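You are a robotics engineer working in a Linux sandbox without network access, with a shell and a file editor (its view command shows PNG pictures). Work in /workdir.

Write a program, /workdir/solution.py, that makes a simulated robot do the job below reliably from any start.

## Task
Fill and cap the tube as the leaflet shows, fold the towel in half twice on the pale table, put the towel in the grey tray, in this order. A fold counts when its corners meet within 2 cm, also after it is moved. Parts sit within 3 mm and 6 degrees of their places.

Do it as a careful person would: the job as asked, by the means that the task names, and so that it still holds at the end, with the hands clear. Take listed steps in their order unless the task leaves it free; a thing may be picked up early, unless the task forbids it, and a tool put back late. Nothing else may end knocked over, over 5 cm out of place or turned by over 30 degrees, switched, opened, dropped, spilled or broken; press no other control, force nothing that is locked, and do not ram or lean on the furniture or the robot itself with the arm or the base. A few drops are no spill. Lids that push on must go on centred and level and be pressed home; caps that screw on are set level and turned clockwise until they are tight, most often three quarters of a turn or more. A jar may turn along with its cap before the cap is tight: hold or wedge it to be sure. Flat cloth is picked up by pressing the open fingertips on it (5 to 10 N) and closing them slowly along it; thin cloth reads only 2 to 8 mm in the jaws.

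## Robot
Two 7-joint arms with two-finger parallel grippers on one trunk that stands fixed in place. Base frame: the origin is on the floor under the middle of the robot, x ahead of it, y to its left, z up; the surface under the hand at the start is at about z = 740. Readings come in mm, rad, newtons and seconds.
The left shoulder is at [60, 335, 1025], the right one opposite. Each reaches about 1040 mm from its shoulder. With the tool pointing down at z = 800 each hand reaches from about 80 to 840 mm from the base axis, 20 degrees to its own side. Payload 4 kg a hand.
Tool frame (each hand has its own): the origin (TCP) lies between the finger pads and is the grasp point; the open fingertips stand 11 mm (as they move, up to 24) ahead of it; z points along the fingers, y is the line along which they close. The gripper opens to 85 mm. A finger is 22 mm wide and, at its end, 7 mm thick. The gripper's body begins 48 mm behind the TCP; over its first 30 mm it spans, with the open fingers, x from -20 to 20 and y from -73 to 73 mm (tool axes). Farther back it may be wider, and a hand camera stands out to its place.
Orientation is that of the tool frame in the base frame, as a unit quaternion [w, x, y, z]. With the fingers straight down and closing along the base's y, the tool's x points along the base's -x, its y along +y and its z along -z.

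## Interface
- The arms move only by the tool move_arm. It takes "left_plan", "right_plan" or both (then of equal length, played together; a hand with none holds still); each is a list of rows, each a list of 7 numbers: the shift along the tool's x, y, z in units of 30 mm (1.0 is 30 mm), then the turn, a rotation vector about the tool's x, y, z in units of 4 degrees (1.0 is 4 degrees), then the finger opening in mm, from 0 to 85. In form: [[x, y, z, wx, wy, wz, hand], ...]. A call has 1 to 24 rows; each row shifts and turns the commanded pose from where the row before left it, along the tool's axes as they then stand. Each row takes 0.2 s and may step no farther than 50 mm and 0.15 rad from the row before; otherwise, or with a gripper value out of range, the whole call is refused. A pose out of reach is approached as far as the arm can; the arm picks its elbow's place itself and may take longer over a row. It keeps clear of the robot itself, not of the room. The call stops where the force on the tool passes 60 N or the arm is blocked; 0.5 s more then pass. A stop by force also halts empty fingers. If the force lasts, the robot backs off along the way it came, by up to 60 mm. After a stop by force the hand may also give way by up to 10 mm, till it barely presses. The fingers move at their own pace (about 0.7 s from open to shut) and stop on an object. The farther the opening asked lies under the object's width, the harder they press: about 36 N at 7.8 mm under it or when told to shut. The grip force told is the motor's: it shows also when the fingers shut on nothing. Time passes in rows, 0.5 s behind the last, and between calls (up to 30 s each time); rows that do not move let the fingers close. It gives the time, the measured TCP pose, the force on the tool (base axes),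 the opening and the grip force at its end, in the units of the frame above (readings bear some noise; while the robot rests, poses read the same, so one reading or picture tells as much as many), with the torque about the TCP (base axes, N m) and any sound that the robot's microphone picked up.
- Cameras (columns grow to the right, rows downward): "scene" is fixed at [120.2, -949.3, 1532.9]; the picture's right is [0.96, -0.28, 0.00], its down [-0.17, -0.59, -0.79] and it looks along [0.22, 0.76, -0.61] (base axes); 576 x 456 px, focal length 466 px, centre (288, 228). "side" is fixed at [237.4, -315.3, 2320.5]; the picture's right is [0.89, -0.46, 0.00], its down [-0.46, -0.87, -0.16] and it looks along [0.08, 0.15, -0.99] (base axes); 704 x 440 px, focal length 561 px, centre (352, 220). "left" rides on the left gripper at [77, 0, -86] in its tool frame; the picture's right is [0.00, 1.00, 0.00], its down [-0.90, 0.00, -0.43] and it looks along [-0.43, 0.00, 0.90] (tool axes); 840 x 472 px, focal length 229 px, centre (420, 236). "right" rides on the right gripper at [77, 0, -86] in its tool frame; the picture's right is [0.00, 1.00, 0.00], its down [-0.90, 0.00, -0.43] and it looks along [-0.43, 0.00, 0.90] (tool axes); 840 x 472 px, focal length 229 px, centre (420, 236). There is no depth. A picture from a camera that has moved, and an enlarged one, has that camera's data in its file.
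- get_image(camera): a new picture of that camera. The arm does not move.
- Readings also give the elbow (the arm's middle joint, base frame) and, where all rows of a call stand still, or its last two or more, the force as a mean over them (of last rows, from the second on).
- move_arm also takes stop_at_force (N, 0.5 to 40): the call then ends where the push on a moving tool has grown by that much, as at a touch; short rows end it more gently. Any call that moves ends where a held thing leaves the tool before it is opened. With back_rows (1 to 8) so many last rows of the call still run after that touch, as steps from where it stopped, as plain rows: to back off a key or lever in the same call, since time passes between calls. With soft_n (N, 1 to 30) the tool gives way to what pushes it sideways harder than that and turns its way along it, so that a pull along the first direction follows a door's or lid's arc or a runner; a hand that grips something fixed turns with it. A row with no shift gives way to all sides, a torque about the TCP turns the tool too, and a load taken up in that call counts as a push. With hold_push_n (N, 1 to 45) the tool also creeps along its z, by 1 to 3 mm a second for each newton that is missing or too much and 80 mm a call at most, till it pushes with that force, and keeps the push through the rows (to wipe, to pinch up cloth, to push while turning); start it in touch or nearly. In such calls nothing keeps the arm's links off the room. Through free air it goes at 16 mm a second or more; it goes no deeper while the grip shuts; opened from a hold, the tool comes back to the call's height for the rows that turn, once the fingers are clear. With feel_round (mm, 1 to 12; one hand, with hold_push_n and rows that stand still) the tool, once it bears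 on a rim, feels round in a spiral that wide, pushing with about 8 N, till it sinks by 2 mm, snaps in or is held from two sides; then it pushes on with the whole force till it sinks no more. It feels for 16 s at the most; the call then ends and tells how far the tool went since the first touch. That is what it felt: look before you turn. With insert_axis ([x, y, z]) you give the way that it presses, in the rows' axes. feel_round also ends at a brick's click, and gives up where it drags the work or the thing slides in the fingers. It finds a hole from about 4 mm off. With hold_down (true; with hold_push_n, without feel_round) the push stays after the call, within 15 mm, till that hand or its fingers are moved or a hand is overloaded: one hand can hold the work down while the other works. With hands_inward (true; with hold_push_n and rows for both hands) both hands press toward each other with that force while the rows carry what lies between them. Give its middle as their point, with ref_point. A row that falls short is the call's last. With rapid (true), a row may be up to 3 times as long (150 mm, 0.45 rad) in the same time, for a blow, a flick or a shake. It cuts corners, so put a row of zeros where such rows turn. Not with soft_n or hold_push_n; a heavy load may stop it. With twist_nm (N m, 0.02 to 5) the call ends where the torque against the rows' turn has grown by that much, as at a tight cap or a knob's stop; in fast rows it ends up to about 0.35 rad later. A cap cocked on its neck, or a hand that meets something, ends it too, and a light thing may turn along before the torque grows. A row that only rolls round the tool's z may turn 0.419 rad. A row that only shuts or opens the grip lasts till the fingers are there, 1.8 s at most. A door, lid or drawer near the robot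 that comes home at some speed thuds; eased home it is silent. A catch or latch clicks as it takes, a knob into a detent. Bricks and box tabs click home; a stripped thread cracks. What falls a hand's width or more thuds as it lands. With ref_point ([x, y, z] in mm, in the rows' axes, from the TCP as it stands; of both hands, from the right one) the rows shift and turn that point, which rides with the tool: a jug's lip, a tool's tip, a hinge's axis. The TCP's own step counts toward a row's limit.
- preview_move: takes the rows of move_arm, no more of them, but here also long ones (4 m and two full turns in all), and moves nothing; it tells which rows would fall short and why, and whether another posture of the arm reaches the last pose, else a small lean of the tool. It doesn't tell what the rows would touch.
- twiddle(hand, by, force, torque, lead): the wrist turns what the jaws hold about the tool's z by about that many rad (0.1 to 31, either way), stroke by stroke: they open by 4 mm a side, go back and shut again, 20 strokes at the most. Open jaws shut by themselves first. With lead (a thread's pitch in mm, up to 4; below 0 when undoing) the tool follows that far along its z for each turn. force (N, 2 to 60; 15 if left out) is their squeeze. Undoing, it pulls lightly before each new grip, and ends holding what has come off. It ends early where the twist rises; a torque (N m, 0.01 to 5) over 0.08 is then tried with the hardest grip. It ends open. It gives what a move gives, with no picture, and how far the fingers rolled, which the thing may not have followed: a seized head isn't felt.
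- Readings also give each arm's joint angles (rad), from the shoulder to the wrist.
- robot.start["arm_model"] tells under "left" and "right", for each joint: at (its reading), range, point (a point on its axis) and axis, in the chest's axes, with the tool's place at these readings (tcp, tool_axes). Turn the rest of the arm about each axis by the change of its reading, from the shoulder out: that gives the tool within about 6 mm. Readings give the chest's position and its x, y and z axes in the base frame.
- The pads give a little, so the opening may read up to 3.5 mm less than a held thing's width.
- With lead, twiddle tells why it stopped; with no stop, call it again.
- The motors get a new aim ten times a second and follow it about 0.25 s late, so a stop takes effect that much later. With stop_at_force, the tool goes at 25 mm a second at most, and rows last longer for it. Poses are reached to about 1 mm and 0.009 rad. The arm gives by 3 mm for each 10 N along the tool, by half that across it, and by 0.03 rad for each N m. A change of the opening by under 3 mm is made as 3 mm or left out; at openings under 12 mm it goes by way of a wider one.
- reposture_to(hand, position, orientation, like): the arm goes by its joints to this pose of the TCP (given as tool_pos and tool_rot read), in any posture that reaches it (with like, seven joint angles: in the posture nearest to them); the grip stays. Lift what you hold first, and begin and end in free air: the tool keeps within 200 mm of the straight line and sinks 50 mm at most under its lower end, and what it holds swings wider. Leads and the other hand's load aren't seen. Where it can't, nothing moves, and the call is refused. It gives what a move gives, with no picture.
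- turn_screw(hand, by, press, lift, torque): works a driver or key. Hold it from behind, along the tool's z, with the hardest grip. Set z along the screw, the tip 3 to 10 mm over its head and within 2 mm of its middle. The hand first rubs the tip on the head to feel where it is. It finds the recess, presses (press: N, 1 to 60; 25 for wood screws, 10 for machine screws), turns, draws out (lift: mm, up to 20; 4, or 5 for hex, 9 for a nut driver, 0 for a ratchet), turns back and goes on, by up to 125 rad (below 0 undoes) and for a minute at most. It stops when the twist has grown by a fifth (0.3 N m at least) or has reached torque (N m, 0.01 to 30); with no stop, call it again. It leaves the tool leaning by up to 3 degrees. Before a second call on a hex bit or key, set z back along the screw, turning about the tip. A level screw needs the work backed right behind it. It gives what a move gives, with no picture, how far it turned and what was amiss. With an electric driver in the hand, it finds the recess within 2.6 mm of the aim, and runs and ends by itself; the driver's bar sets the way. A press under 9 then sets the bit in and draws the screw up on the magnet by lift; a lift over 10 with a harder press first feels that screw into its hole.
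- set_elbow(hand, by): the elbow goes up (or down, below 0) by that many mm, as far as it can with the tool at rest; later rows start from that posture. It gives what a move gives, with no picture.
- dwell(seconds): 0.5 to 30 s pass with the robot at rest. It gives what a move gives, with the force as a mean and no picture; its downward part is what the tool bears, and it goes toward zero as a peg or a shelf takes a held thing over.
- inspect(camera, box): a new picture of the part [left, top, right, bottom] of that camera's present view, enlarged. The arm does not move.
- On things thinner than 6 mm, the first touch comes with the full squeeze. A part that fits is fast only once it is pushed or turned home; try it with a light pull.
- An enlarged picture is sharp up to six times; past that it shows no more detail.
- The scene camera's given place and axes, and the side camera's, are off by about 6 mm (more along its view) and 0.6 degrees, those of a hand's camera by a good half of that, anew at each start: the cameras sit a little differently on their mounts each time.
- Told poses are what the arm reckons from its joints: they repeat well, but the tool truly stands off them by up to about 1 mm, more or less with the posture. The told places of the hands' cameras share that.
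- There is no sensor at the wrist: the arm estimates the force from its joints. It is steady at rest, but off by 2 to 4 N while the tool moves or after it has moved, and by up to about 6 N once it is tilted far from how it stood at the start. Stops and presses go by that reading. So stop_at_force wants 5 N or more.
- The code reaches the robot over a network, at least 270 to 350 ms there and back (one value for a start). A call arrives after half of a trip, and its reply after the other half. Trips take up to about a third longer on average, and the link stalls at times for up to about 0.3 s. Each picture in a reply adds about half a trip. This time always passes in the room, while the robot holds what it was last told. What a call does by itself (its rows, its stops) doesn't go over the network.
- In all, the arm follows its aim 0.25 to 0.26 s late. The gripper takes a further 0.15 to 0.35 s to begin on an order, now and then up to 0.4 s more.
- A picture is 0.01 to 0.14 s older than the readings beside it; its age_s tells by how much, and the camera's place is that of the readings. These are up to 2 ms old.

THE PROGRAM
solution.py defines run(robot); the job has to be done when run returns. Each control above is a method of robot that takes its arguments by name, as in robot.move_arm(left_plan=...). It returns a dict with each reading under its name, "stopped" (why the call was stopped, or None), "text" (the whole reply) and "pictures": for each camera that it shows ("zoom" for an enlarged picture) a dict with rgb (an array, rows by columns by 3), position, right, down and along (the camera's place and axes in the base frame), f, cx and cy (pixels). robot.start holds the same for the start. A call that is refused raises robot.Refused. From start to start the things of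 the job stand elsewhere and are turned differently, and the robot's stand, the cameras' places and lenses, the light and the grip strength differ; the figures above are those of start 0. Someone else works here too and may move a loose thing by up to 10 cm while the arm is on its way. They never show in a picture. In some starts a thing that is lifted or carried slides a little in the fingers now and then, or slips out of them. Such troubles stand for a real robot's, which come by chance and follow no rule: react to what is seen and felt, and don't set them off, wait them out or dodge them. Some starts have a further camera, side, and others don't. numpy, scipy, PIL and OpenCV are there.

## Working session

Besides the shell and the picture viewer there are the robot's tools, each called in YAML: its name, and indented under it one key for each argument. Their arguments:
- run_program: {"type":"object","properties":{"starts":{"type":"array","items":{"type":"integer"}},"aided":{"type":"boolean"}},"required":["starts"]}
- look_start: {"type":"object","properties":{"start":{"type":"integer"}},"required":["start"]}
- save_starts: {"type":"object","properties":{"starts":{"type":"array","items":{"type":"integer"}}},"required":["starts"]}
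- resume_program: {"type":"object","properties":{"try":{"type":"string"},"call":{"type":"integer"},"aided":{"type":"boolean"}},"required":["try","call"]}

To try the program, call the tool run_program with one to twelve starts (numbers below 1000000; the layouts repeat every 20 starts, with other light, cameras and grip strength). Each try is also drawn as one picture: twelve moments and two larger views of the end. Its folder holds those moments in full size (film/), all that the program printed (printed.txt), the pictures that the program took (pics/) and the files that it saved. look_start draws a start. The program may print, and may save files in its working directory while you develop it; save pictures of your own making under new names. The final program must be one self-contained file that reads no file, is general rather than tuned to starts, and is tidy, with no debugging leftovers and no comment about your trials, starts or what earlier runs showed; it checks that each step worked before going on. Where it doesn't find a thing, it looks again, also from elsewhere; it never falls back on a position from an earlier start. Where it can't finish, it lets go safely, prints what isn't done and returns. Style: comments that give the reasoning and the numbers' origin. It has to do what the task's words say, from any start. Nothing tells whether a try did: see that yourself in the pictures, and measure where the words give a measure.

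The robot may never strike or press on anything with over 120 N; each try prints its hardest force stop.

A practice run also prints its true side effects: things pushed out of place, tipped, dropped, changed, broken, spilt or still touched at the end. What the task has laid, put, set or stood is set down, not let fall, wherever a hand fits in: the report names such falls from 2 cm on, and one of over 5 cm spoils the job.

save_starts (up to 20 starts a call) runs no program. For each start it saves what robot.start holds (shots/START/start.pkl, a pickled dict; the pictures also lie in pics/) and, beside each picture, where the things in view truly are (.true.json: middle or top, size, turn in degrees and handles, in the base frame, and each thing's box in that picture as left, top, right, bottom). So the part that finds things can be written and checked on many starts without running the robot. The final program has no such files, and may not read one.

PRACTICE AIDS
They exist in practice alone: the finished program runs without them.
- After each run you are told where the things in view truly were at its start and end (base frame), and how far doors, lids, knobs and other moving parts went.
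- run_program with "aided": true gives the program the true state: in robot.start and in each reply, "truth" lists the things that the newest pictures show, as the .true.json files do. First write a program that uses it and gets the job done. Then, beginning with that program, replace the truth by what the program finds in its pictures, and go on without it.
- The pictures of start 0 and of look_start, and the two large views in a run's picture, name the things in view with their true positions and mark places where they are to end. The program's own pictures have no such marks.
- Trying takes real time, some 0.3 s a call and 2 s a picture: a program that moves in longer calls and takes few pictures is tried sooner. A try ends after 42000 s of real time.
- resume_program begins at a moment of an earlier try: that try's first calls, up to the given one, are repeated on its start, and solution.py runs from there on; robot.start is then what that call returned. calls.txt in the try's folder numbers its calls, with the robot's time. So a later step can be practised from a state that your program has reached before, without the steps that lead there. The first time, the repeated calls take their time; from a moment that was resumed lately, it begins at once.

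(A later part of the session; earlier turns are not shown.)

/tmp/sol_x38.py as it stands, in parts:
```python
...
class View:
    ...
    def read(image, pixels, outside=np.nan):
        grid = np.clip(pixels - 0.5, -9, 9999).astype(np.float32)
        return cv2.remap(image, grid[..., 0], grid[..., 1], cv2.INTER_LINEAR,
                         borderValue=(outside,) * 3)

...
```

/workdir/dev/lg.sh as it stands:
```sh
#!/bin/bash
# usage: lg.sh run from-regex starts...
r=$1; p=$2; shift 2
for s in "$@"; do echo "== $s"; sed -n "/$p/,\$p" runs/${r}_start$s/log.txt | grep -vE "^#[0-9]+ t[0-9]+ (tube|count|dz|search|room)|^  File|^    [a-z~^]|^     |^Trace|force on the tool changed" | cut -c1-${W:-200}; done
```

View /workdir/view/m1.png

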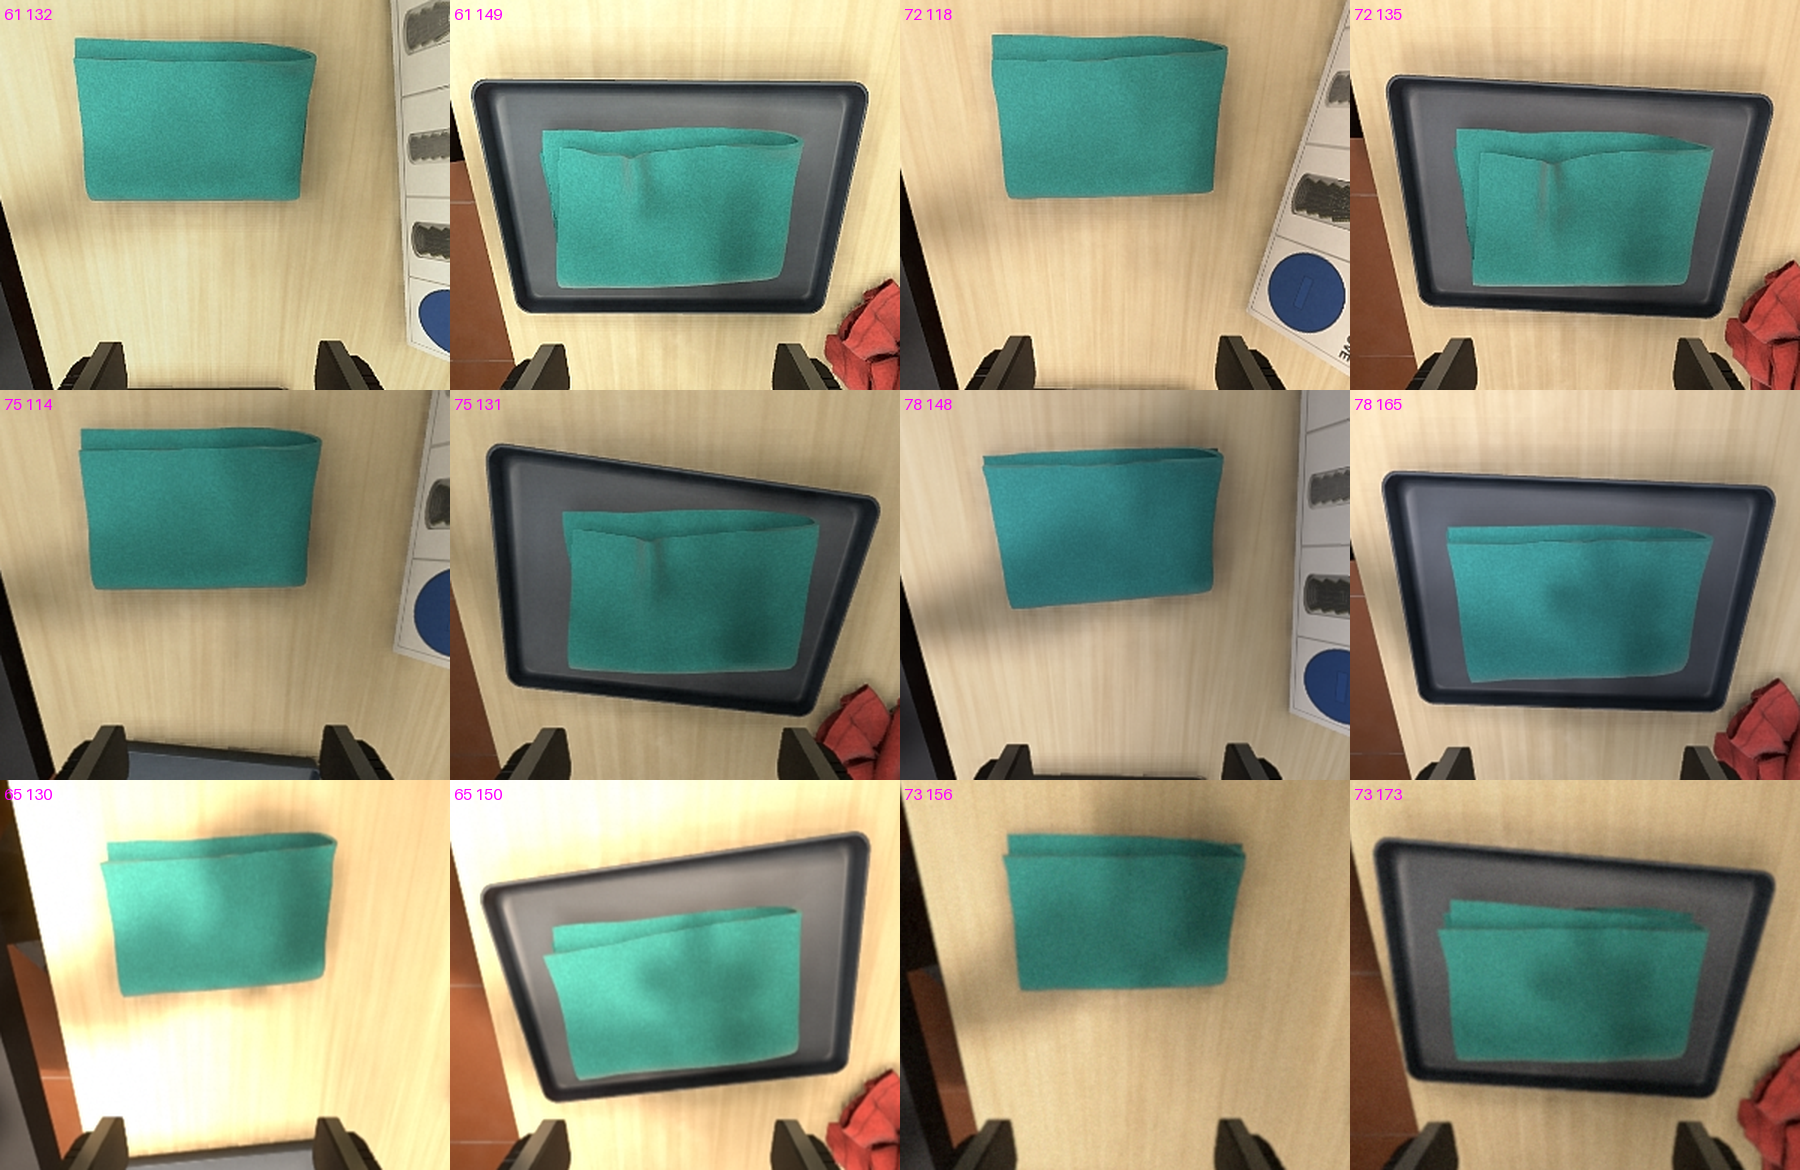

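```bash
cd /workdir; diff <(sed -n '/def put_in_tray/,/def run/p' dev/g_towel_v038.py) <(sed -n '/def put_in_tray/,/def run/p' src/g_towel.py); for s in 64 66 69 74 76 79 80 82 88; do echo == $s; sed -n '/@FOLD2/,/@TRAY/p' runs/038_start$s/log.txt | head -24 | grep -E "FOLD2|corners|pinched|lifted|@down|TRAY" | cut -c1-230; done; sed -n 1,105p src/a_geom.py
```

```text
14c14
<             if seen is not None and length(seen - corners[1]) < 15:
---
>             if seen is not None and length(seen - corners[1]) < 15 and self.pinch({"right": grip}, opening, 4, 10, least=9):
16c16,17
<         if not self.pinch({"right": grip}, opening, 4, 10, least=9):
---
>             self.put_back(["right"], 75)
>         else:
== 64
#107 t257 @FOLD2 | 323,32,12 324,27,5 320,17,0 331,32,25 MAX 19
#111 t269 corners [545.9  58.1] [325.1  30. ] [ 340.1 -106.8] [562.7 -75.8] sides [222.6 137.7 224.7 134.9] box [227.4 138.8] fill 96.0 creases 0 0
#118 t287 @pinched right | 358,35,68 323,17,32 343,18,9 367,27,71 | r 356,-18,12 w11.9/23
#119 t289 @lifted right | 351,33,87 317,13,51 336,15,29 361,23,91 | r 349,-21,33 w11.9/23
#125 t309 @down | 344,-435,70 305,-457,42 321,-454,15 354,-443,72 | l 401,259,303 w70.6/0 r 340,-489,18 w11.5/22
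#128 t315 @TRAY | 288,-440,14 282,-443,5 283,-458,4 290,-444,24 MAX 19
== 66
#114 t281 @FOLD2 | 328,-1,9 321,-21,5 319,-25,0 324,-19,26 MAX 26
#118 t293 corners [547.4 -13.9] [326.5  -3. ] [ 318.7 -152.5] [ 544.5 -148.5] sides [221.2 149.7 225.8 134.6] box [227.1 148.5] fill 93.7 creases 267 29
#125 t311 @pinched right | 341,-1,59 340,-23,12 347,-29,10 345,-20,68 | r 348,-60,11 w14.1/24
#126 t312 @lifted right | 340,-4,82 333,-25,34 341,-31,31 340,-23,90 | r 340,-63,33 w14.1/23
#132 t332 @down | 316,-410,66 306,-433,20 313,-439,16 321,-431,76 | l 402,260,303 w70.7/0 r 317,-470,18 w13.4/23
#135 t338 @TRAY | 277,-409,14 266,-430,10 268,-432,4 273,-428,26 MAX 25
== 69
#103 t241 @FOLD2 | 318,60,9 324,50,3 318,41,0 320,47,26 MAX 19
#107 t254 corners [543.8  52.7] [320.6  59.8] [317.3 -88.7] [541.2 -82.1] sides [223.4 148.5 224.  134.8] box [228.  146.8] fill 94.9 creases 235 0
#112 t267 @pinched right | 314,49,37 319,44,17 326,36,3 348,42,66 | r 341,2,5 w17.9/27
#113 t269 @lifted right | 317,53,58 318,43,42 326,37,30 339,42,92 | r 338,0,34 w14.7/28
#119 t288 @down | 388,-387,49 388,-397,29 395,-402,17 422,-396,78 | l 399,261,302 w69.9/0 r 411,-437,19 w14.5/26
#122 t295 @TRAY | 360,-383,12 362,-389,5 354,-402,4 362,-394,26 MAX 20
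== 74
#118 t257 @FOLD2 | 256,26,6 255,24,12 254,17,23 252,19,0 MAX 9
#122 t269 corners [480.4  42.4] [254.   24.1] [ 258.4 -117.1] [485.2 -97.1] sides [227.1 141.2 227.7 139.5] box [235.3 142.6] fill 94.9 creases 180 4
#127 t282 @pinched right | 251,16,30 271,22,56 288,12,66 257,14,8 | r 276,-28,8 w14.4/41
#128 t283 @lifted right | 249,15,56 268,21,84 281,13,92 255,13,35 | r 273,-29,35 w12.9/39
#134 t303 @down | 301,-429,43 326,-424,67 341,-435,74 301,-433,22 | l 403,258,303 w70.5/0 r 323,-475,18 w12.3/38
#137 t310 @TRAY | 270,-422,10 274,-421,16 274,-430,24 266,-427,4 MAX 10
== 76
#132 t309 @FOLD2 | 296,-28,11 306,-36,5 300,-46,0 300,-34,26 MAX 18
#136 t320 corners [523.6 -19.9] [298.4 -29.1] [ 302.8 -173.2] [ 527.4 -156.1] sides [225.3 144.2 225.3 136.3] box [229. 144.] fill 95.8 creases 0 0
#141 t333 @pinched right | 289,-42,40 295,-45,20 305,-51,2 327,-39,67 | r 322,-82,5 w16.8/37
#142 t335 @lifted right | 290,-38,62 293,-47,44 304,-53,29 326,-43,96 | r 318,-85,33 w14.0/32
#148 t354 @down | 284,-464,52 288,-469,31 298,-475,17 336,-466,81 | l 400,260,301 w70.8/0 r 317,-505,20 w13.6/30
#151 t359 @TRAY | 258,-458,15 268,-459,6 262,-474,4 261,-466,25 MAX 16
== 79
#154 t361 @FOLD2 | 303,19,5 303,36,3 300,25,21 298,11,0 MAX 25
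#158 t373 corners [524.6  36.4] [302.8  37. ] [ 298.3 -110. ] [ 526.6 -102. ] sides [221.8 147.1 228.5 138.4] box [230.9 146. ] fill 95.0 creases 14 0
#163 t386 @pinched right | 311,16,19 308,33,32 314,25,58 318,13,5 | r 323,-19,5 w18.4/29
#164 t388 @lifted right | 309,13,45 308,32,56 311,24,81 317,10,31 | r 319,-22,32 w15.6/28
#170 t407 @down | 334,-420,33 338,-405,47 343,-413,66 333,-427,17 | l 401,259,302 w70.7/0 r 334,-459,19 w15.1/26
#173 t413 @TRAY | 296,-409,9 303,-393,8 298,-404,21 290,-414,4 MAX 25
== 80
#153 t364 @FOLD2 | 318,66,7 330,80,10 317,76,22 313,60,1 MAX 26
#157 t375 corners [542.3  84.1] [316.   77.3] [309.5 -61.7] [540.6 -55.2] sides [226.4 139.2 231.3 139.3] box [237.8 141.3] fill 94.5 creases 0 0
#162 t387 @pinched right | 320,67,38 324,81,33 347,76,57 318,49,0 | r 334,25,4 w14.4/29
#163 t389 @lifted right | 321,66,66 338,78,67 339,73,87 320,51,26 | r 331,24,32 w11.2/26
#169 t409 @down | 342,-437,53 357,-423,53 362,-428,72 339,-451,14 | l 400,259,303 w70.8/0 r 354,-478,19 w11.6/25
#172 t415 @TRAY | 308,-436,11 322,-422,14 308,-428,23 304,-444,6 MAX 28
#287 t668 @FOLD2 | 326,60,9 344,87,4 326,73,18 322,60,4 MAX 35
#291 t680 corners [553.1  75.1] [326.7  82.1] [314.4 -61.5] [545.2 -63.6] sides [226.6 144.1 230.8 138.9] box [233.7 147.9] fill 92.3 creases 0 0
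#296 t693 @pinched right | 332,63,40 331,88,32 369,60,59 328,50,0 | r 342,27,5 w14.4/24
#297 t694 @lifted right | 327,61,66 328,87,59 361,62,87 328,49,27 | r 339,25,33 w11.2/24
#303 t714 @down | 344,-441,54 344,-415,45 375,-437,72 339,-454,16 | l 400,261,302 w70.0/0 r 355,-477,19 w11.6/25
#306 t721 @TRAY | 308,-443,12 324,-416,8 306,-435,22 304,-446,8 MAX 36
== 82
#148 t365 @FOLD2 | 313,-1,5 302,4,10 305,-2,27 304,-10,0 MAX 14
#152 t377 corners [523.7  -0.8] [ 3.017e+02 -3.000e-01] [ 299.  -140.8] [ 524.3 -135.3] sides [222.  140.5 225.3 134.5] box [226.8 141.7] fill 95.9 creases 291 48
#157 t390 @pinched right | 305,-6,34 298,-9,45 345,-17,67 305,-14,1 | r 322,-53,5 w18.0/38
#158 t392 @lifted right | 302,-9,65 299,-11,76 338,-13,92 303,-16,32 | r 319,-55,34 w14.5/39
#164 t411 @down | 322,-429,47 317,-433,63 354,-433,74 313,-443,14 | l 400,260,303 w70.5/0 r 335,-475,19 w13.6/36
#167 t418 @TRAY | 294,-427,10 285,-423,15 287,-429,24 289,-433,4 MAX 11
== 88
#107 t251 @FOLD2 | 312,65,5 311,79,7 310,62,21 311,62,0 MAX 17
#111 t263 corners [530.   71.5] [310.4  77.7] [303.1 -68.7] [529.  -62.9] sides [219.7 146.5 226.  134.4] box [227.7 145.2] fill 94.5 creases 161 0
#116 t276 @pinched right | 314,60,16 308,71,23 319,60,57 320,60,3 | r 330,22,6 w16.7/41
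#117 t277 @lifted right | 312,58,43 306,69,48 316,57,85 317,57,29 | r 326,19,32 w15.2/34
#123 t296 @down | 341,-399,30 336,-387,37 352,-398,73 344,-398,16 | l 401,259,303 w70.7/0 r 361,-435,18 w14.9/33
#126 t303 @TRAY | 308,-396,9 310,-382,10 311,-399,21 304,-399,4 MAX 18
"""Fills and caps the shuttle tube, folds the towel twice and lays it in the tray.

Lengths are in mm and angles in degrees, in the base frame unless said otherwise.
"""
from contextlib import suppress
from functools import cached_property

import cv2
import numpy as np
from scipy import ndimage
from scipy.optimize import least_squares
from scipy.spatial.transform import Rotation

HANDS = ("left", "right")
UP = np.array([0.0, 0.0, 1.0])
DOWN = np.diag([-1.0, 1.0, -1.0])  # tool axes with the fingers down, closing along y
TABLE = 740.0


class Failed(Exception):
    """A step that could not be done, even when tried again."""


class Dropped(Exception):
    """What a hand carried has left it."""


# ---------------------------------------------------------------- geometry

def length(v):
    return float(np.linalg.norm(v))


def unit(v):
    return np.asarray(v, float) / max(length(v), 1e-9)


def heading(v):
    return float(np.degrees(np.arctan2(v[1], v[0])))


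def toward(angle):
    return np.array([np.cos(np.radians(angle)), np.sin(np.radians(angle))])


def at(xy, z):
    return np.array([xy[0], xy[1], z], float)


def turn(vector):
    """The matrix of a rotation vector given in degrees."""
    return Rotation.from_rotvec(np.radians(vector)).as_matrix()


def angle_between(a, b):
    return float(np.degrees(np.arccos(np.clip(unit(a) @ unit(b), -1, 1))))


def swing(a, b):
    """The least rotation that takes direction a to direction b."""
    return turn(unit(np.cross(a, b)) * angle_between(a, b))


class Pose:
    """A tool pose. yaw turns the down-pointing hand about the vertical and is not wrapped,
    as the wrist has end stops. lean is level, and tells where the fingers point and how far."""

    def __init__(self, p, yaw, lean=(0, 0)):
        self.p, self.yaw, self.lean = np.array(p, float), float(yaw), np.array(lean, float)

    @classmethod
    def of(cls, p, axes, near_yaw):
        lean = unit(axes[:2, 2]) * angle_between(axes[:, 2], -UP)
        yaw = heading(-(swing(axes[:, 2], -UP) @ axes)[:, 0])
        return cls(p, yaw + 360 * round((near_yaw - yaw) / 360), lean)

    @cached_property
    def axes(self):
        return turn([self.lean[1], -self.lean[0], 0]) @ turn([0, 0, self.yaw]) @ DOWN

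    def but(self, p=None, z=None, by=(0, 0, 0), yaw=None, lean=None):
        q = self.p.copy()
        if p is not None:
            q[:len(p)] = p
        if z is not None:
            q[2] = z
        q[:len(by)] += by
        return Pose(q, self.yaw if yaw is None else yaw, self.lean if lean is None else lean)

    def mix(self, other, t):
        return Pose(self.p + t * (other.p - self.p), self.yaw + t * (other.yaw - self.yaw),
                    self.lean + t * (other.lean - self.lean))

    def to_base(self, points):
        return self.p + np.asarray(points) @ self.axes.T

    def to_tool(self, points):
        return (np.asarray(points) - self.p) @ self.axes


def finger_reach(opening):
    """How far the fingertips stand ahead of the TCP. They swing on 57 mm links, from the
    stated 11 mm when open to 24 mm when shut."""
    return 24 - 57 * (0.9956 - np.sqrt(1 - (opening / 114 - 0.094) ** 2))
```

```bash
cd /workdir; W=190 dev/lg.sh 042 "lane" 70 63 | grep -v "^   #"
```

```text
== 70
#25 t52 lane 555 21.3 [ 691. -110.] [1.  0.3]
#27 t54 @heap False None <516,-209 a63 r140/109> <458,19 a85 r8/91> <412,1 a182 r8/8> <380,11 a77 r58/61> <348,-12 a112 r72/35> <322,-83 a180 r69/8> <299,-143 a85 r70/76 C> | 319,-77,0 394,-
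#29 t58 tip <524,-214 a72 r63/108 C> 70
#32 t66 @pinched right | 319,-77,0 394,-23,0 405,2,0 520,-210,11 | r 507,-196,-3 w3.8/39
#39 t85 tailend [ 397.9 -130.8] 277.4
#39 t85 @tail -250.0 <402,-128 a82 r96/72 C> d280 a53 e0 <402,-128 a82 r96/72 C> d280 a28 e1 | 490,-248,2 336,-186,2 506,-413,67 398,-390,267
#45 t102 tailend [ 370.5 -143. ] 265.5
#45 t102 @tail -207.8 <366,-140 a86 r247/115 C> d271 a25 e0 | 494,-249,3 347,-226,2 455,-340,71 387,-399,269
#51 t121 tailend [ 392.3 -121. ] 286.8
#51 t121 @tail -289.8 <458,-292 a98 r178/60 C> d127 a43 e1 <401,-117 a90 r91/137 C> d290 a23 e1 | 461,-295,3 320,-153,6 485,-420,64 411,-388,269
#59 t140 @heap False [ 392.3 -121. ] <299,-326 a161 r8/106> <337,-397 a108 r110/8> <528,-348 a85 r66/81 C> <401,-120 a92 r84/122 C> <325,-155 a128 r8/85> | 461,-295,0 320,-153,7 466,-355,0 5
#61 t144 tip <400,-118 a93 r85/109 C> 70
#64 t152 @pinched right | 458,-271,0 346,-148,7 466,-355,0 528,-341,1 | r 391,-141,0 w8.0/27
#70 t167 tailend [ 402.  -211.1] 196.5
#70 t167 @tail -69.6 <403,-212 a98 r99/57 C> d196 a13 e1 <317,-217 a96 r468/99 C> d211 a30 e0 | 417,-395,121 381,-409,213 409,-210,1 406,-270,0
#73 t172 @corner left <401,-213 a104 r105/58 C> | 430,-452,76 382,-468,169 406,-211,1 406,-270,0
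#76 t180 @pinched left | 448,-441,83 386,-464,166 391,-220,17 412,-268,0 | l 394,-232,4 w3.8/40
#78 t185 @lifted left right | 450,-232,276 400,-313,320 405,-7,352 393,-36,98 | l 404,-19,338 w3.5/39 r 406,-349,337 w6.7/23
#79 t188 @taut 367.6 [1.6, 3.6, -0.8] | 450,-263,293 403,-346,336 405,-9,351 409,-74,101
#81 t193 @hanging | 318,-257,194 279,-331,263 279,-7,281 286,-47,29 | l 279,-19,268 w3.5/39 r 286,-372,267 w6.7/23
#83 t196 @sheet -1 [304.  -18.7] None | 530,-259,38 477,-332,102 476,-6,120 329,-68,6
#85 t203 @hanging | 317,-258,190 279,-331,262 279,-7,282 275,-46,29 | l 279,-19,269 w3.5/39 r 285,-371,267 w6.7/23
#87 t206 @sheet -1 [304.  -18.7] None | 527,-260,36 477,-331,103 475,-6,120 327,-72,6
#97 t234 tailend [ 389.5 -216.6] 191.3
#97 t234 @tail -28.1 <477,-225 a88 r76/135 C> d196 a50 e0 <477,-225 a88 r76/135 C> d196 a37 e1 | 403,-381,120 403,-405,190 393,-214,1 483,-244,0
#103 t252 tailend [ 298.8 -189. ] 218.4
#103 t252 @tail -110.4 <272,-188 a92 r533/108 C> d255 a36 e0 <272,-188 a92 r533/108 C> d255 a56 e1 | 403,-385,121 377,-395,197 375,-190,6 364,-248,0
#112 t270 @heap False [ 298.8 -189. ] <270,-350 a121 r191/179> <437,-459 a96 r184/203 C> <545,-329 a75 r76/182 C> <472,-272 a89 r8/8> <367,-192 a138 r101/8> <277,-186 a82 r190/104 C> | 474,-
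#116 t282 @corner left <270,-183 a82 r213/110 C> | 474,-302,0 507,-308,5 371,-190,8 364,-248,0
#117 t282 @corner right <540,-322 a79 r68/94 C> | 474,-302,0 507,-308,5 371,-190,8 364,-248,0
#120 t290 @pinched left right | 491,-295,0 513,-293,9 369,-184,26 365,-245,0 | l 285,-199,8 w4.5/39 r 522,-328,4 w4.5/39
#124 t302 @hanging | 330,-321,401 349,-291,310 360,-7,432 289,-7,302 | l 297,7,435 w3.8/39 r 296,-264,435 w3.8/39
#127 t306 @landed None None | 621,-318,161 630,-292,71 642,-22,196 578,8,61
#129 t314 @hanging | 327,-322,398 341,-292,308 359,-19,434 305,20,299 | l 296,8,435 w3.8/39 r 295,-265,435 w3.8/39
#132 t319 @landed None None | 625,-312,161 633,-292,71 643,-15,195 578,4,61
#134 t327 @hanging | 324,-324,396 340,-294,307 359,-15,433 304,19,300 | l 297,7,435 w3.8/39 r 295,-266,433 w3.8/39
#137 t331 @landed None None | 615,-319,158 618,-297,69 642,-20,195 580,9,60
#137 t331 @AMISS the lower hem did not land flat | 615,-319,158 618,-297,69 642,-20,195 580,9,60
#144 t355 @heap False None <548,-333 a42 r8/243> <608,-305 a136 r60/8> <640,-272 a105 r60/59 C> <616,-157 a51 r165/8> <649,53 a57 r8/93> <504,-13 a121 r84/130> | 578,-349,0 614,-297,0 647,-4
#146 t360 tip <547,-343 a68 r8/215> 70
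#150 t376 @pinched right | 550,-339,-1 618,-299,0 646,-50,6 647,49,0 | r 557,-319,-1 w5.1/40
#157 t394 tailend [ 506.8 -202.2] 206.0
#157 t394 @tail -250.0 <530,-198 a73 r63/171 C> d243 a50 e0 <530,-198 a73 r63/171 C> d243 a23 e1 | 400,-387,249 350,-378,80 494,-219,0 439,-364,0
#160 t400 @corner left <524,-197 a71 r71/185> | 400,-447,204 345,-431,39 494,-218,0 439,-367,0
#163 t409 @pinched left | 400,-447,204 348,-428,39 511,-224,1 442,-366,0 | l 510,-210,0 w6.1/23
#165 t415 @lifted left right | 384,-355,334 415,-372,145 405,-31,337 417,-42,158 | l 404,-20,337 w5.1/39 r 405,-349,338 w4.8/39
#166 t420 @taut 449.4 [-0.9, 2.2, 0.2] | 385,-475,335 423,-407,151 405,-31,337 402,-123,178
#176 t451 tailend [ 472.4 -142.1] 266.3
#176 t451 @tail -208.0 | 385,-396,248 397,-512,80 470,-142,0 373,-374,10
#182 t469 tailend [ 464.7 -196.1] 211.3
#182 t469 @tail -290.1 <326,-288 a96 r95/142 C> d143 a0 e0 | 411,-389,250 380,-386,70 468,-195,0 426,-243,6
#185 t474 @corner left <327,-274 a94 r151/184 C> | 411,-449,205 359,-440,27 468,-196,0 427,-244,6
#188 t483 @pinched left | 411,-449,205 358,-439,27 456,-195,0 416,-247,5 | l 344,-285,4 w4.5/39
#190 t489 @lifted left right | 410,-331,335 305,-385,161 402,14,183 414,-24,255 | l 405,-20,337 w3.8/39 r 404,-349,337 w4.8/40
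#191 t491 @taut 359.5 [1.8, 1.8, -0.2] | 411,-364,335 318,-411,156 408,2,181 423,-53,268
#193 t496 @hanging | 611,-346,266 518,-404,88 605,13,113 615,-35,190 | l 600,-18,268 w3.8/39 r 605,-364,268 w4.8/39
#195 t500 @sheet 1 [580.  -18.7] None | 414,-347,105 410,-404,14 488,10,0 428,-36,27
#197 t507 @hanging | 611,-344,266 516,-408,92 605,13,113 616,-33,188 | l 601,-19,267 w3.8/40 r 605,-362,268 w4.8/40
#199 t510 @sheet 1 [580.  -18.7] None | 414,-347,106 421,-406,15 487,11,0 428,-36,28
#209 t540 tailend [ 429.2 -151.1] 256.3
#209 t540 @tail -160.0 <428,-152 a107 r74/98 C> d256 a41 e0 | 384,-413,248 400,-434,68 428,-158,0 386,-331,7
#216 t556 @heap False [ 429.2 -151.1] <372,-334 a115 r60/174> <414,-379 a173 r93/8> <467,-409 a126 r8/8> <501,-406 a71 r122/8> <587,-296 a48 r74/80> <443,-119 a91 r103/86 C> | 591,-302,4 412
#218 t559 tip <445,-117 a90 r107/88 C> 70
#221 t568 @pinched right | 591,-300,5 411,-357,35 444,-120,27 377,-315,0 | r 445,-142,-1 w4.5/39
#227 t582 tailend [ 394.3 -194. ] 215.7
#227 t582 @tail -69.8 <464,-209 a95 r89/72 C> d208 a6 e1 | 435,-197,0 467,-209,0 398,-390,281 447,-364,47
#230 t588 @corner left <464,-206 a95 r93/72 C> | 435,-197,0 466,-208,0 398,-451,236 457,-403,47
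SystemError: time limit
== 63
#21 t43 lane 555 2.3 [ 734. -110.] [ 1.  -0.1]
#23 t45 @heap False None <344,-137 a80 r80/75 C> <532,-232 a52 r96/116> <488,26 a120 r73/92> <430,20 a143 r61/69> | 365,-63,0 446,-25,1 437,15,27 530,-229,21
#25 t48 tip <534,-233 a52 r103/117> 70
#29 t62 @pinched right | 365,-63,0 446,-25,1 437,15,27 523,-220,30 | r 518,-214,-3 w3.2/33
#36 t83 tailend [ 436.2 -171. ] 255.2
#36 t83 @tail -250.2 | 434,-304,0 355,-195,5 500,-416,63 403,-420,286
#42 t101 tailend [ 421.4 -163. ] 264.0
#42 t101 @tail -207.8 | 456,-292,0 344,-217,5 494,-366,64 401,-424,288
#48 t119 tailend [ 376.7 -136.2] 289.9
#48 t119 @tail -290.1 <375,-133 a89 r115/98 C> d294 a34 e0 <375,-133 a89 r115/98 C> d294 a54 e1 | 385,-314,0 375,-134,5 472,-483,55 406,-420,285
#59 t144 @heap False [ 376.7 -136.2] <300,-408 a128 r8/128> <395,-469 a129 r59/72> <444,-463 a92 r58/63 C> <524,-358 a79 r82/125 C> <480,-310 a227 r8/67> <374,-135 a89 r214/94 C> | 385,-314,
#61 t148 tip <374,-133 a91 r107/91 C> 70
#64 t156 @pinched right | 386,-312,0 380,-131,15 447,-462,4 525,-356,1 | r 381,-156,0 w4.4/34
#70 t172 tailend [ 358.  -173.1] 254.1
#70 t172 @tail -69.6 <351,-171 a81 r82/79 C> d262 a19 e0 | 393,-330,41 405,-403,268 461,-283,0 338,-273,0
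#73 t178 @corner left <363,-174 a84 r8/86> | 396,-346,30 405,-462,223 461,-290,0 337,-273,0
#77 t189 @pinched left | 398,-340,36 405,-462,223 462,-279,0 335,-265,0 | l 375,-193,2 w5.6/34
#87 t213 tailend [ 417.8 -195. ] 232.5
#87 t213 @tail -27.7 <473,-200 a88 r84/70 C> d236 a9 e1 | 346,-371,39 388,-413,270 473,-201,0 432,-215,0
#90 t219 @corner left <474,-200 a89 r89/69 C> | 346,-368,41 388,-473,225 473,-201,0 432,-215,0
#93 t228 @pinched left | 350,-361,41 388,-473,225 461,-201,0 451,-219,-2 | l 458,-215,2 w4.4/34
#95 t233 @lifted left right | 343,-172,240 383,-361,355 407,-23,335 353,-12,103 | l 406,-37,336 w4.0/33 r 405,-368,337 w4.0/34
#96 t237 @taut 390.1 [-1.8, 2.9, 0.3] | 377,-205,267 383,-422,355 406,-25,335 416,-8,98
#98 t241 @hanging | 242,-197,190 264,-406,291 280,-22,267 269,0,31 | l 279,-37,268 w4.0/33 r 286,-414,267 w4.0/33
#100 t244 @sheet -1 [304.  -37.7] <309,-19 a90 r98/176 C> | 430,-197,36 453,-405,123 477,-22,105 310,-18,0
#108 t261 @heap False [405.   62.3] <551,-417 a26 r71/131> <591,-360 a120 r241/8> <593,-27 a85 r283/258 C> <321,-32 a90 r102/270 C> | 502,-200,12 587,-434,63 596,-26,0 318,-29,0
#112 t273 @corner left <319,-30 a91 r110/177 C> | 502,-200,12 587,-434,63 596,-26,0 318,-29,0
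#113 t273 @corner right <596,-24 a87 r279/537 C> | 502,-200,12 587,-434,63 596,-26,0 318,-29,0
#116 t283 @pinched left right | 511,-183,11 590,-426,55 596,-38,3 321,-45,0 | l 336,-43,1 w4.4/33 r 582,-38,1 w3.2/34
#120 t293 @hanging | 315,-19,14 294,-287,18 287,-275,425 295,-12,434 | l 296,-24,435 w4.4/34 r 296,-269,435 w2.4/34
#123 t297 @landed <325,-10 a90 r220/239 C> <319,-283 a91 r237/283 C> | 326,-11,0 317,-288,0 572,-277,183 581,-14,194
#126 t303 @landed <325,-11 a91 r176/95 C> <319,-287 a91 r252/144 C> | 326,-11,0 317,-288,0 407,-270,57 419,-19,68
#127 t307 @down | 317,-13,0 315,-290,0 361,-270,4 361,-19,13 | l 359,-31,14 w4.4/34 r 355,-264,14 w2.4/34
#128 t308 @opened | 317,-13,0 314,-290,0 366,-271,20 350,-30,44 | 
#131 t313 @FOLD1 | 317,-13,0 308,-286,0 314,-258,6 319,-19,6
#140 t328 corners [541.1 -14.6] [317.9 -15.3] [ 310.2 -282. ] [ 532.  -291.2] sides [223.2 266.8 222.  276.8] box [280.9 224.9] fill 96.1 creases 501 493
#140 t328 @AMISS the towel does not lie folded edge on edge | 317,-13,0 308,-286,0 314,-258,6 319,-19,6
#144 t333 @heap True [319.6 -16.9] <311,-280 a93 r226/283 C> <531,-292 a86 r297/245 C> <540,-13 a85 r246/294 C> <318,-16 a91 r284/236 C> | 317,-13,0 308,-286,0 314,-258,6 319,-19,6
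#146 t336 tip <318,-12 a88 r87/248 C> 34
#149 t343 @pinched right | 315,-19,0 309,-287,0 314,-261,6 329,-30,29 | r 361,-39,3 w0.0/27
#152 t346 tip <313,-12 a85 r84/232 C> 45
#156 t361 @pinched right | 333,-14,0 307,-278,0 314,-254,6 332,-21,6 | r 358,-37,7 w4.8/34
#162 t378 tailend [ 431.5 -157. ] 269.2
#162 t378 @tail -117.6 <490,-199 a111 r68/369 C> d243 a11 e1 <371,-170 a104 r236/74 C> d258 a9 e0 | 493,-195,0 430,-224,1 341,-409,48 402,-405,227
#165 t383 @corner left <489,-204 a111 r93/179 C> | 490,-207,0 429,-235,1 317,-552,10 403,-465,182
#169 t394 @pinched left | 477,-207,7 445,-239,-1 313,-549,10 403,-465,182 | l 474,-217,12 w4.4/25
#171 t400 @lifted left right | 406,-27,332 383,-41,99 421,-433,126 384,-369,312 | l 405,-38,337 w4.4/24 r 404,-368,336 w4.4/34
#172 t403 @taut 389.2 [-0.4, 4.8, -1.6] | 405,-30,332 381,-62,100 423,-493,126 384,-432,313
#174 t408 @hanging | 281,-25,264 264,-38,31 293,-476,50 253,-413,252 | l 279,-36,268 w4.4/25 r 287,-413,267 w4.4/34
#176 t411 @sheet -1 [304.  -37.7] <314,-34 a89 r177/142 C> | 478,-26,102 317,-36,5 349,-467,4 454,-415,83
#184 t426 @heap False [405.   62.3] <395,-490 a91 r156/58 C> <571,-475 a64 r94/74> <618,-385 a64 r63/65> <588,-20 a91 r283/375 C> <322,-57 a93 r459/278 C> | 592,-18,0 320,-57,5 395,-486,10 5
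#188 t437 @corner left <320,-56 a93 r467/177 C> | 592,-18,0 320,-57,5 395,-486,10 545,-384,26
#189 t437 @corner right <590,-17 a92 r287/382 C> | 592,-18,0 320,-57,5 395,-486,10 545,-384,26
#193 t452 @pinched left right | 593,-30,1 323,-70,0 384,-471,4 544,-375,15 | l 338,-68,1 w4.4/34 r 577,-32,1 w3.2/22
#197 t463 @hanging | 294,-280,431 295,-15,436 268,-7,15 275,-275,12 | l 297,-27,436 w4.4/33 r 297,-267,435 w3.2/21
#200 t469 @landed <307,-7 a89 r233/262 C> <312,-279 a92 r240/289 C> | 580,-280,190 580,-18,194 311,-8,5 310,-283,0
#203 t474 @landed <309,-7 a89 r176/96 C> <311,-281 a89 r254/143 C> | 405,-267,64 402,-13,68 311,-8,5 310,-283,0
#204 t478 @down | 347,-269,9 345,-17,14 303,-9,6 307,-281,0 | l 344,-28,15 w4.4/34 r 346,-256,13 w3.2/21
#205 t479 @opened | 335,-269,17 334,-23,43 303,-9,6 307,-283,0 | 
#208 t484 @FOLD1 | 316,-266,6 306,-16,12 303,-9,6 307,-283,0
#217 t499 corners [527.6  -3.1] [304.  -11.6] [ 307.8 -280.8] [ 530.4 -279.2] sides [223.7 269.2 222.6 276.1] box [278.2 224.5] fill 97.4 creases 615 547
#217 t499 @AMISS the towel does not lie folded edge on edge | 316,-266,6 306,-16,12 303,-9,6 307,-283,0
#221 t503 @heap True [305.5 -12. ] <309,-278 a92 r230/288 C> <531,-281 a85 r302/244 C> <527,-2 a87 r244/292 C> <304,-12 a89 r288/240 C> | 316,-266,6 306,-16,12 303,-9,6 307,-283,0
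#223 t507 tip <304,-8 a89 r91/245 C> 34
#226 t514 @pinched right | 316,-266,6 312,-24,23 308,-17,14 307,-283,0 | r 349,-33,4 w0.0/27
#229 t517 tip <299,-7 a81 r77/239 C> 45
#232 t524 @pinched right | 316,-265,6 322,-15,7 324,-8,-1 307,-282,0 | r 345,-32,4 w9.2/34
#238 t531 tip <290,-17 a97 r68/152 C> 39
#241 t538 @pinched right | 310,-258,6 298,-23,9 336,-6,-1 303,-271,0 | r 340,-31,6 w7.6/28
#247 t545 tip <293,-28 a95 r61/31> 33
#250 t553 @pinched right | 308,-257,6 295,-22,2 334,-5,-1 301,-270,0 | r 344,-34,6 w6.8/25
#256 t569 tailend [ 416.1 -372. ] 55.0
#264 t588 @heap True [ 405.  -397.7] <383,-275 a99 r90/135 C> <496,-38 a90 r68/97 C> <430,-31 a147 r8/73> <407,-36 a156 r8/25> | 371,-137,1 407,-35,22 434,-24,12 377,-186,0
SystemError: time limit
```

```bash
cd /workdir; for r in 038 042; do for d in runs/${r}_start*; do python - $d <<'E'
import sys,re
L=open(sys.argv[1]+'/log.txt').read().split('\n')
last={}; 
for i,l in enumerate(L):
    if '@pinched' in l:
        for m in re.finditer(r'([lr]) (-?\d+),(-?\d+),(-?\d+) w([\d.]+)/(\d+)',l): last[m.group(1)]=m.group(5)+'/'+m.group(6)
    if '@corner' in l:
        m=re.search(r'@corner (\w)\w+ (<.*?>|None) \| (.*)',l)
        if m and m.group(2)!='None':
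            p=[int(v) for v in re.findall(r'-?\d+',m.group(2))[:2]]
            C=[[int(v) for v in c.split(',')] for c in m.group(3).split()]
            c=min(C,key=lambda c:(c[0]-p[0])**2+(c[1]-p[1])**2)
            last['c'+m.group(1)]='%s err(%d,%d) z%d'%(m.group(2),p[0]-c[0],p[1]-c[1],c[2])
    if '@down' in l and 'opened' in L[i+1]+L[i+2]: 
        w=re.findall(r'w([\d.]+)/',l); last['dn']=w
    if '@FOLD1' in l:
        import numpy as np
        C=np.array([[int(v) for v in c.split(',')] for c in l.split('| ')[1].split()],float)
        left=np.argsort(-C[:,1])[:2]; right=np.argsort(-C[:,1])[2:]
        L1,L2=left[np.argsort(C[left,2])]; L4,L3=right[np.argsort(C[right,2])]
        print(sys.argv[1][-11:],'l',(C[L2]-C[L1])[:2].astype(int),'r',(C[L3]-C[L4])[:2].astype(int),'top %.0f'%np.linalg.norm((C[L2]-C[L3])[:2]),'|',last.get('l'),last.get('r'),last.get('dn'),'|',last.get('cl'),last.get('cr'))
E
done; done
```

```text
038_start64 l [5 7] r [-5 20] top 265 | 4.3/22 3.6/22 ['4.3', '3.2'] | <319,-2 a90 r337/175 C> err(0,1) z7 <590,25 a92 r297/427 C> err(-3,-1) z0
038_start66 l [3 7] r [ 5 10] top 270 | 4.5/25 3.8/24 ['4.5', '3.5'] | <310,-26 a91 r371/177 C> err(-3,-2) z5 <584,-9 a100 r172/383 C> err(0,-2) z8
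038_start69 l [ 7 10] r [-2 15] top 271 | 4.4/29 4.8/29 ['4.4', '4.4'] | <319,19 a91 r397/176 C> err(-1,-1) z7 <590,54 a87 r303/441 C> err(-2,-2) z0
038_start69 l [4 4] r [ 0 14] top 267 | 4.4/29 4.4/29 ['4.4', '4.4'] | <292,53 a86 r362/178 C> err(0,0) z3 <564,50 a91 r298/395 C> err(0,-2) z2
038_start73 l [ 8 -7] r [ 4 12] top 257 | 2.5/22 3.6/29 ['2.5', '3.2'] | <316,105 a89 r382/182 C> err(-1,0) z0 <590,107 a94 r260/419 C> err(-3,0) z0
038_start74 l [5 6] r [ 1 15] top 269 | 2.7/43 3.9/43 ['2.7', '3.9'] | <218,28 a93 r336/181 C> err(0,0) z0 <494,14 a91 r285/365 C> err(1,0) z0
038_start76 l [7 9] r [ 1 14] top 270 | 4.4/37 4.0/37 ['4.0', '4.0'] | <320,-58 a92 r347/177 C> err(0,-1) z3 <588,-21 a90 r247/348 C> err(-5,2) z3
038_start79 l [6 8] r [ 3 14] top 270 | 4.4/31 4.4/31 ['4.4', '4.4'] | <287,24 a92 r355/176 C> err(-2,1) z0 <563,39 a91 r286/108 C> err(0,0) z0
038_start80 l [8 5] r [16 14] top 265 | 4.4/29 2.8/27 ['4.4', '2.8'] | <293,63 a89 r449/180 C> err(0,-2) z0 <568,47 a90 r295/348 C> err(0,1) z0
038_start80 l [2 1] r [19 12] top 264 | 4.4/29 2.8/25 ['4.4', '2.8'] | <319,25 a89 r336/181 C> err(-1,0) z0 <591,53 a93 r285/397 C> err(-1,2) z1
038_start82 l [8 8] r [-2 21] top 263 | 4.1/30 4.1/43 ['4.1', '4.1'] | <254,11 a87 r413/184 C> err(1,2) z0 <524,8 a90 r291/394 C> err(-3,-3) z0
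038_start88 l [1 1] r [ 0 11] top 267 | 2.8/44 4.3/43 ['2.5', '4.0'] | <292,78 a92 r352/176 C> err(2,0) z0 <561,55 a94 r221/286 C> err(-3,-1) z0
042_start61 l [-2 -4] r [-1 14] top 261 | 4.3/35 4.3/35 ['4.1', '4.1'] | <262,26 a87 r478/173 C> err(0,1) z0 <536,11 a92 r295/317 C> err(-1,0) z0
042_start63 l [ 2 -6] r [ 6 28] top 239 | 4.4/33 3.2/34 ['4.4', '2.4'] | <319,-30 a91 r110/177 C> err(1,-1) z0 <596,-24 a87 r279/537 C> err(0,2) z0
042_start63 l [ 3 -7] r [ 9 17] top 250 | 4.4/34 3.2/22 ['4.4', '3.2'] | <320,-56 a93 r467/177 C> err(0,1) z5 <590,-17 a92 r287/382 C> err(-2,1) z0
042_start65 l [ 6 -1] r [3 8] top 265 | 4.8/23 4.8/23 ['4.8', '4.5'] | <320,26 a90 r354/194 C> err(2,1) z0 <590,45 a96 r179/348 C> err(-1,-2) z7
042_start67 l [ -4 -13] r [12 19] top 247 | 3.6/22 3.1/23 ['2.7', '2.7'] | <293,71 a90 r521/171 C> err(1,1) z0 <556,74 a93 r331/156 C> err(-5,0) z2
042_start71 l [ 6 10] r [-4 22] top 262 | 3.1/43 3.1/42 ['3.1', '2.7'] | <287,2 a91 r371/182 C> err(1,-1) z0 <560,26 a91 r195/338 C> err(-2,0) z0
042_start72 l [ 4 -1] r [ 1 12] top 262 | 4.4/28 4.4/28 ['4.4', '4.4'] | <273,9 a92 r472/176 C> err(0,-1) z0 <546,-17 a91 r276/287 C> err(0,-2) z0
042_start72 l [ 1 -7] r [ 6 15] top 256 | 4.4/28 4.4/29 ['4.4', '4.1'] | <298,1 a91 r356/178 C> err(0,1) z0 <570,6 a89 r280/439 C> err(-1,0) z0
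042_start73 l [ 4 -5] r [ 1 10] top 261 | 4.3/30 4.3/29 ['4.3', '4.3'] | <324,130 a93 r186/172 C> err(1,1) z4 <589,122 a93 r197/290 C> err(-4,-2) z0
042_start75 l [ 1 -6] r [ 0 11] top 260 | 4.3/35 4.3/35 ['4.0', '4.3'] | <291,-15 a91 r477/182 C> err(-1,-1) z0 <565,-22 a94 r287/339 C> err(-2,-1) z0
042_start77 l [  6 -10] r [ 1 15] top 254 | 3.3/40 4.1/39 ['3.0', '4.1'] | <314,130 a88 r265/172 C> err(-1,-1) z7 <576,89 a91 r264/412 C> err(-2,0) z5
042_start78 l [1 5] r [-2 15] top 268 | 4.0/32 4.8/32 ['4.0', '4.0'] | <292,9 a92 r370/168 C> err(1,1) z0 <560,12 a97 r278/392 C> err(-2,-1) z11
042_start80 l [ 5 -6] r [8 9] top 262 | 4.4/29 4.0/29 ['4.4', '4.0'] | <292,51 a93 r588/172 C> err(2,-1) z0 <566,36 a91 r275/285 C> err(0,1) z0
```

```bash
cd /workdir; sed -n 1,110p src/b_view.py; cat dev/tv.py
```

```text
# ---------------------------------------------------------------- pictures

class View:
    """A picture with its camera. mount corrects the camera's told place (three shifts and
    three turns in its own axes)."""

    def __init__(self, picture, mount=np.zeros(6)):
        self.picture = picture
        self.rgb = np.asarray(picture["rgb"])
        self.f, self.centre = picture["f"], np.array([picture["cx"], picture["cy"]], float)
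        self.remount(mount)

    def remount(self, mount):
        told = np.array([self.picture[k] for k in ("right", "down", "along")], float).T
        self.eye = np.array(self.picture["position"], float) + told @ mount[:3]
        self.axes = told @ turn(mount[3:])

    # Ratios of colours hardly change with shade or exposure. The added 8 grey levels keep
    # the grain of dark pixels out of them.
    @cached_property
    def logs(self):
        return np.log(cv2.GaussianBlur(self.rgb.astype(np.float32), (0, 0), 0.8) + 8)

    @cached_property
    def blue(self):
        """High on the cap, and higher on corks and clear plastic than on any wood."""
        return self.logs[..., 2] - self.logs[..., 0]

    @cached_property
    def yellow(self):
        """High on the shuttles' skirts alone."""
        red, green, blue = np.moveaxis(self.logs, -1, 0)
        return green - blue - abs(green - red)

    @cached_property
    def is_yellow(self):
        return self.yellow > np.median(self.yellow) + 0.25

    @cached_property
    def clear(self):
        """Blue, but for the skirts and their mirror images in the tube's wall."""
        skirts = cv2.dilate(np.uint8(self.yellow > np.median(self.yellow) + 0.15), np.ones((5, 5)))
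        return np.where(skirts, np.float32(np.nan), self.blue)

    @cached_property
    def green(self):
        """High on the band under each cork."""
        return self.logs[..., 1] - np.maximum(self.logs[..., 0], self.logs[..., 2])

    @cached_property
    def teal(self):
        """About 1 on the towel, and under 0.2 on wood, tray, wall and cap."""
        red, green, blue = np.moveaxis(self.logs, -1, 0)
        return np.minimum(green, blue) - red - 3 * np.maximum(0, blue - green - 0.1)

    def pixels(self, points):
        local = (np.asarray(points, float) - self.eye) @ self.axes
        return self.centre + self.f * local[..., :2] / np.maximum(local[..., 2:], 1e-3)

    def on_level(self, pixels, z):
        """Where the rays through these pixels meet the height z."""
        flat = (np.asarray(pixels, float) - self.centre) / self.f
        rays = flat @ self.axes[:, :2].T + self.axes[:, 2]
        return self.eye + rays * (z - self.eye[2]) / rays[..., 2:]

    @staticmethod
    def read(image, pixels, outside=np.nan):
        grid = np.clip(pixels - 0.5, -9, 9999).astype(np.float32)
        return cv2.remap(image, grid[..., 0], grid[..., 1], cv2.INTER_LINEAR,
                         borderValue=(outside,) * 3)

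    def plan(self, image, z, low, high, outside=np.nan):
        """The image as a map of the level z, 1 mm a cell; [i, j] lies at low + (i, j)."""
        x, y = np.meshgrid(np.arange(low[0], high[0]), np.arange(low[1], high[1]), indexing="ij")
        return self.read(image, self.pixels(np.stack([x, y, np.full(x.shape, z)], -1)), outside)


class Ring:
    """A circle that shows in one channel of a picture as a step down from its inside to its
    outside. Only the part within `arc` degrees of the direction `side` is used."""

    def __init__(self, view, channel, centre, axis, radius, side=UP, arc=180):
        self.view, self.channel = view, channel
        axis = unit(axis)
        side = side if arc < 180 else np.array([1, 0.3, 0])
        first = unit(side - (side @ axis) * axis)
        angles = np.radians(np.linspace(-arc, arc, 72))[:, None]
        self.outward = np.cos(angles) * first + np.sin(angles) * np.cross(axis, first)
        self.points = centre + radius * self.outward

    def find_edges(self, reach):
        """Finds the steepest step up to `reach` mm off each point of the ring."""
        middle = self.view.pixels(self.points)
        along = np.gradient(middle, axis=0)
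        normal = along[:, ::-1] * [1, -1] / (np.linalg.norm(along, axis=1, keepdims=True) + 1e-9)
        normal *= np.sign(((self.view.pixels(self.points + self.outward) - middle) * normal).sum())
        scale = self.view.f / ((self.points - self.view.eye) @ self.view.axes[:, 2])  # px per mm
        gap = max(0.8, 1 / scale.mean())
        offsets = np.linspace(-reach, reach, 41)
        inside, outside = (
            self.view.read(getattr(self.view, self.channel), middle[:, None]
                           + (offsets + shift)[None, :, None] * (scale[:, None] * normal)[:, None])
            for shift in (-gap, gap))
        steps = ndimage.uniform_filter1d(np.nan_to_num(inside - outside), 3, axis=0)
        best = steps.argmax(axis=1)
        strength = np.where((best > 0) & (best < 40), steps.max(axis=1), 0)
        self.usable = strength > max(0.2 * np.median(strength), 0.01)
        self.found = middle + (offsets[best] * scale)[:, None] * normal
        self.normal = normal / scale[:, None]
import sys,glob,pickle,json
exec(open('/workdir/src/a_geom.py').read()+open('/workdir/src/b_view.py').read()+open('/workdir/src/c_parts.py').read()+open('/workdir/src/d_arms.py').read()+open('/workdir/src/f_cloth.py').read())
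def load(f):
    f=f.replace('.png','').replace('.pkl','')
    p=pickle.load(open(f+'.pkl','rb')); p['rgb']=cv2.imread(f+'.png')[...,::-1].copy(); return p
def draw(view,rings,k=2):
    im=cv2.resize(view.rgb,None,fx=k,fy=k,interpolation=cv2.INTER_CUBIC)
    for r in rings:
        if r.view is view:
            for u in view.pixels(r.points)*k: cv2.circle(im,(int(u[0]),int(u[1])),1,(255,0,255),-1)
    return im
```

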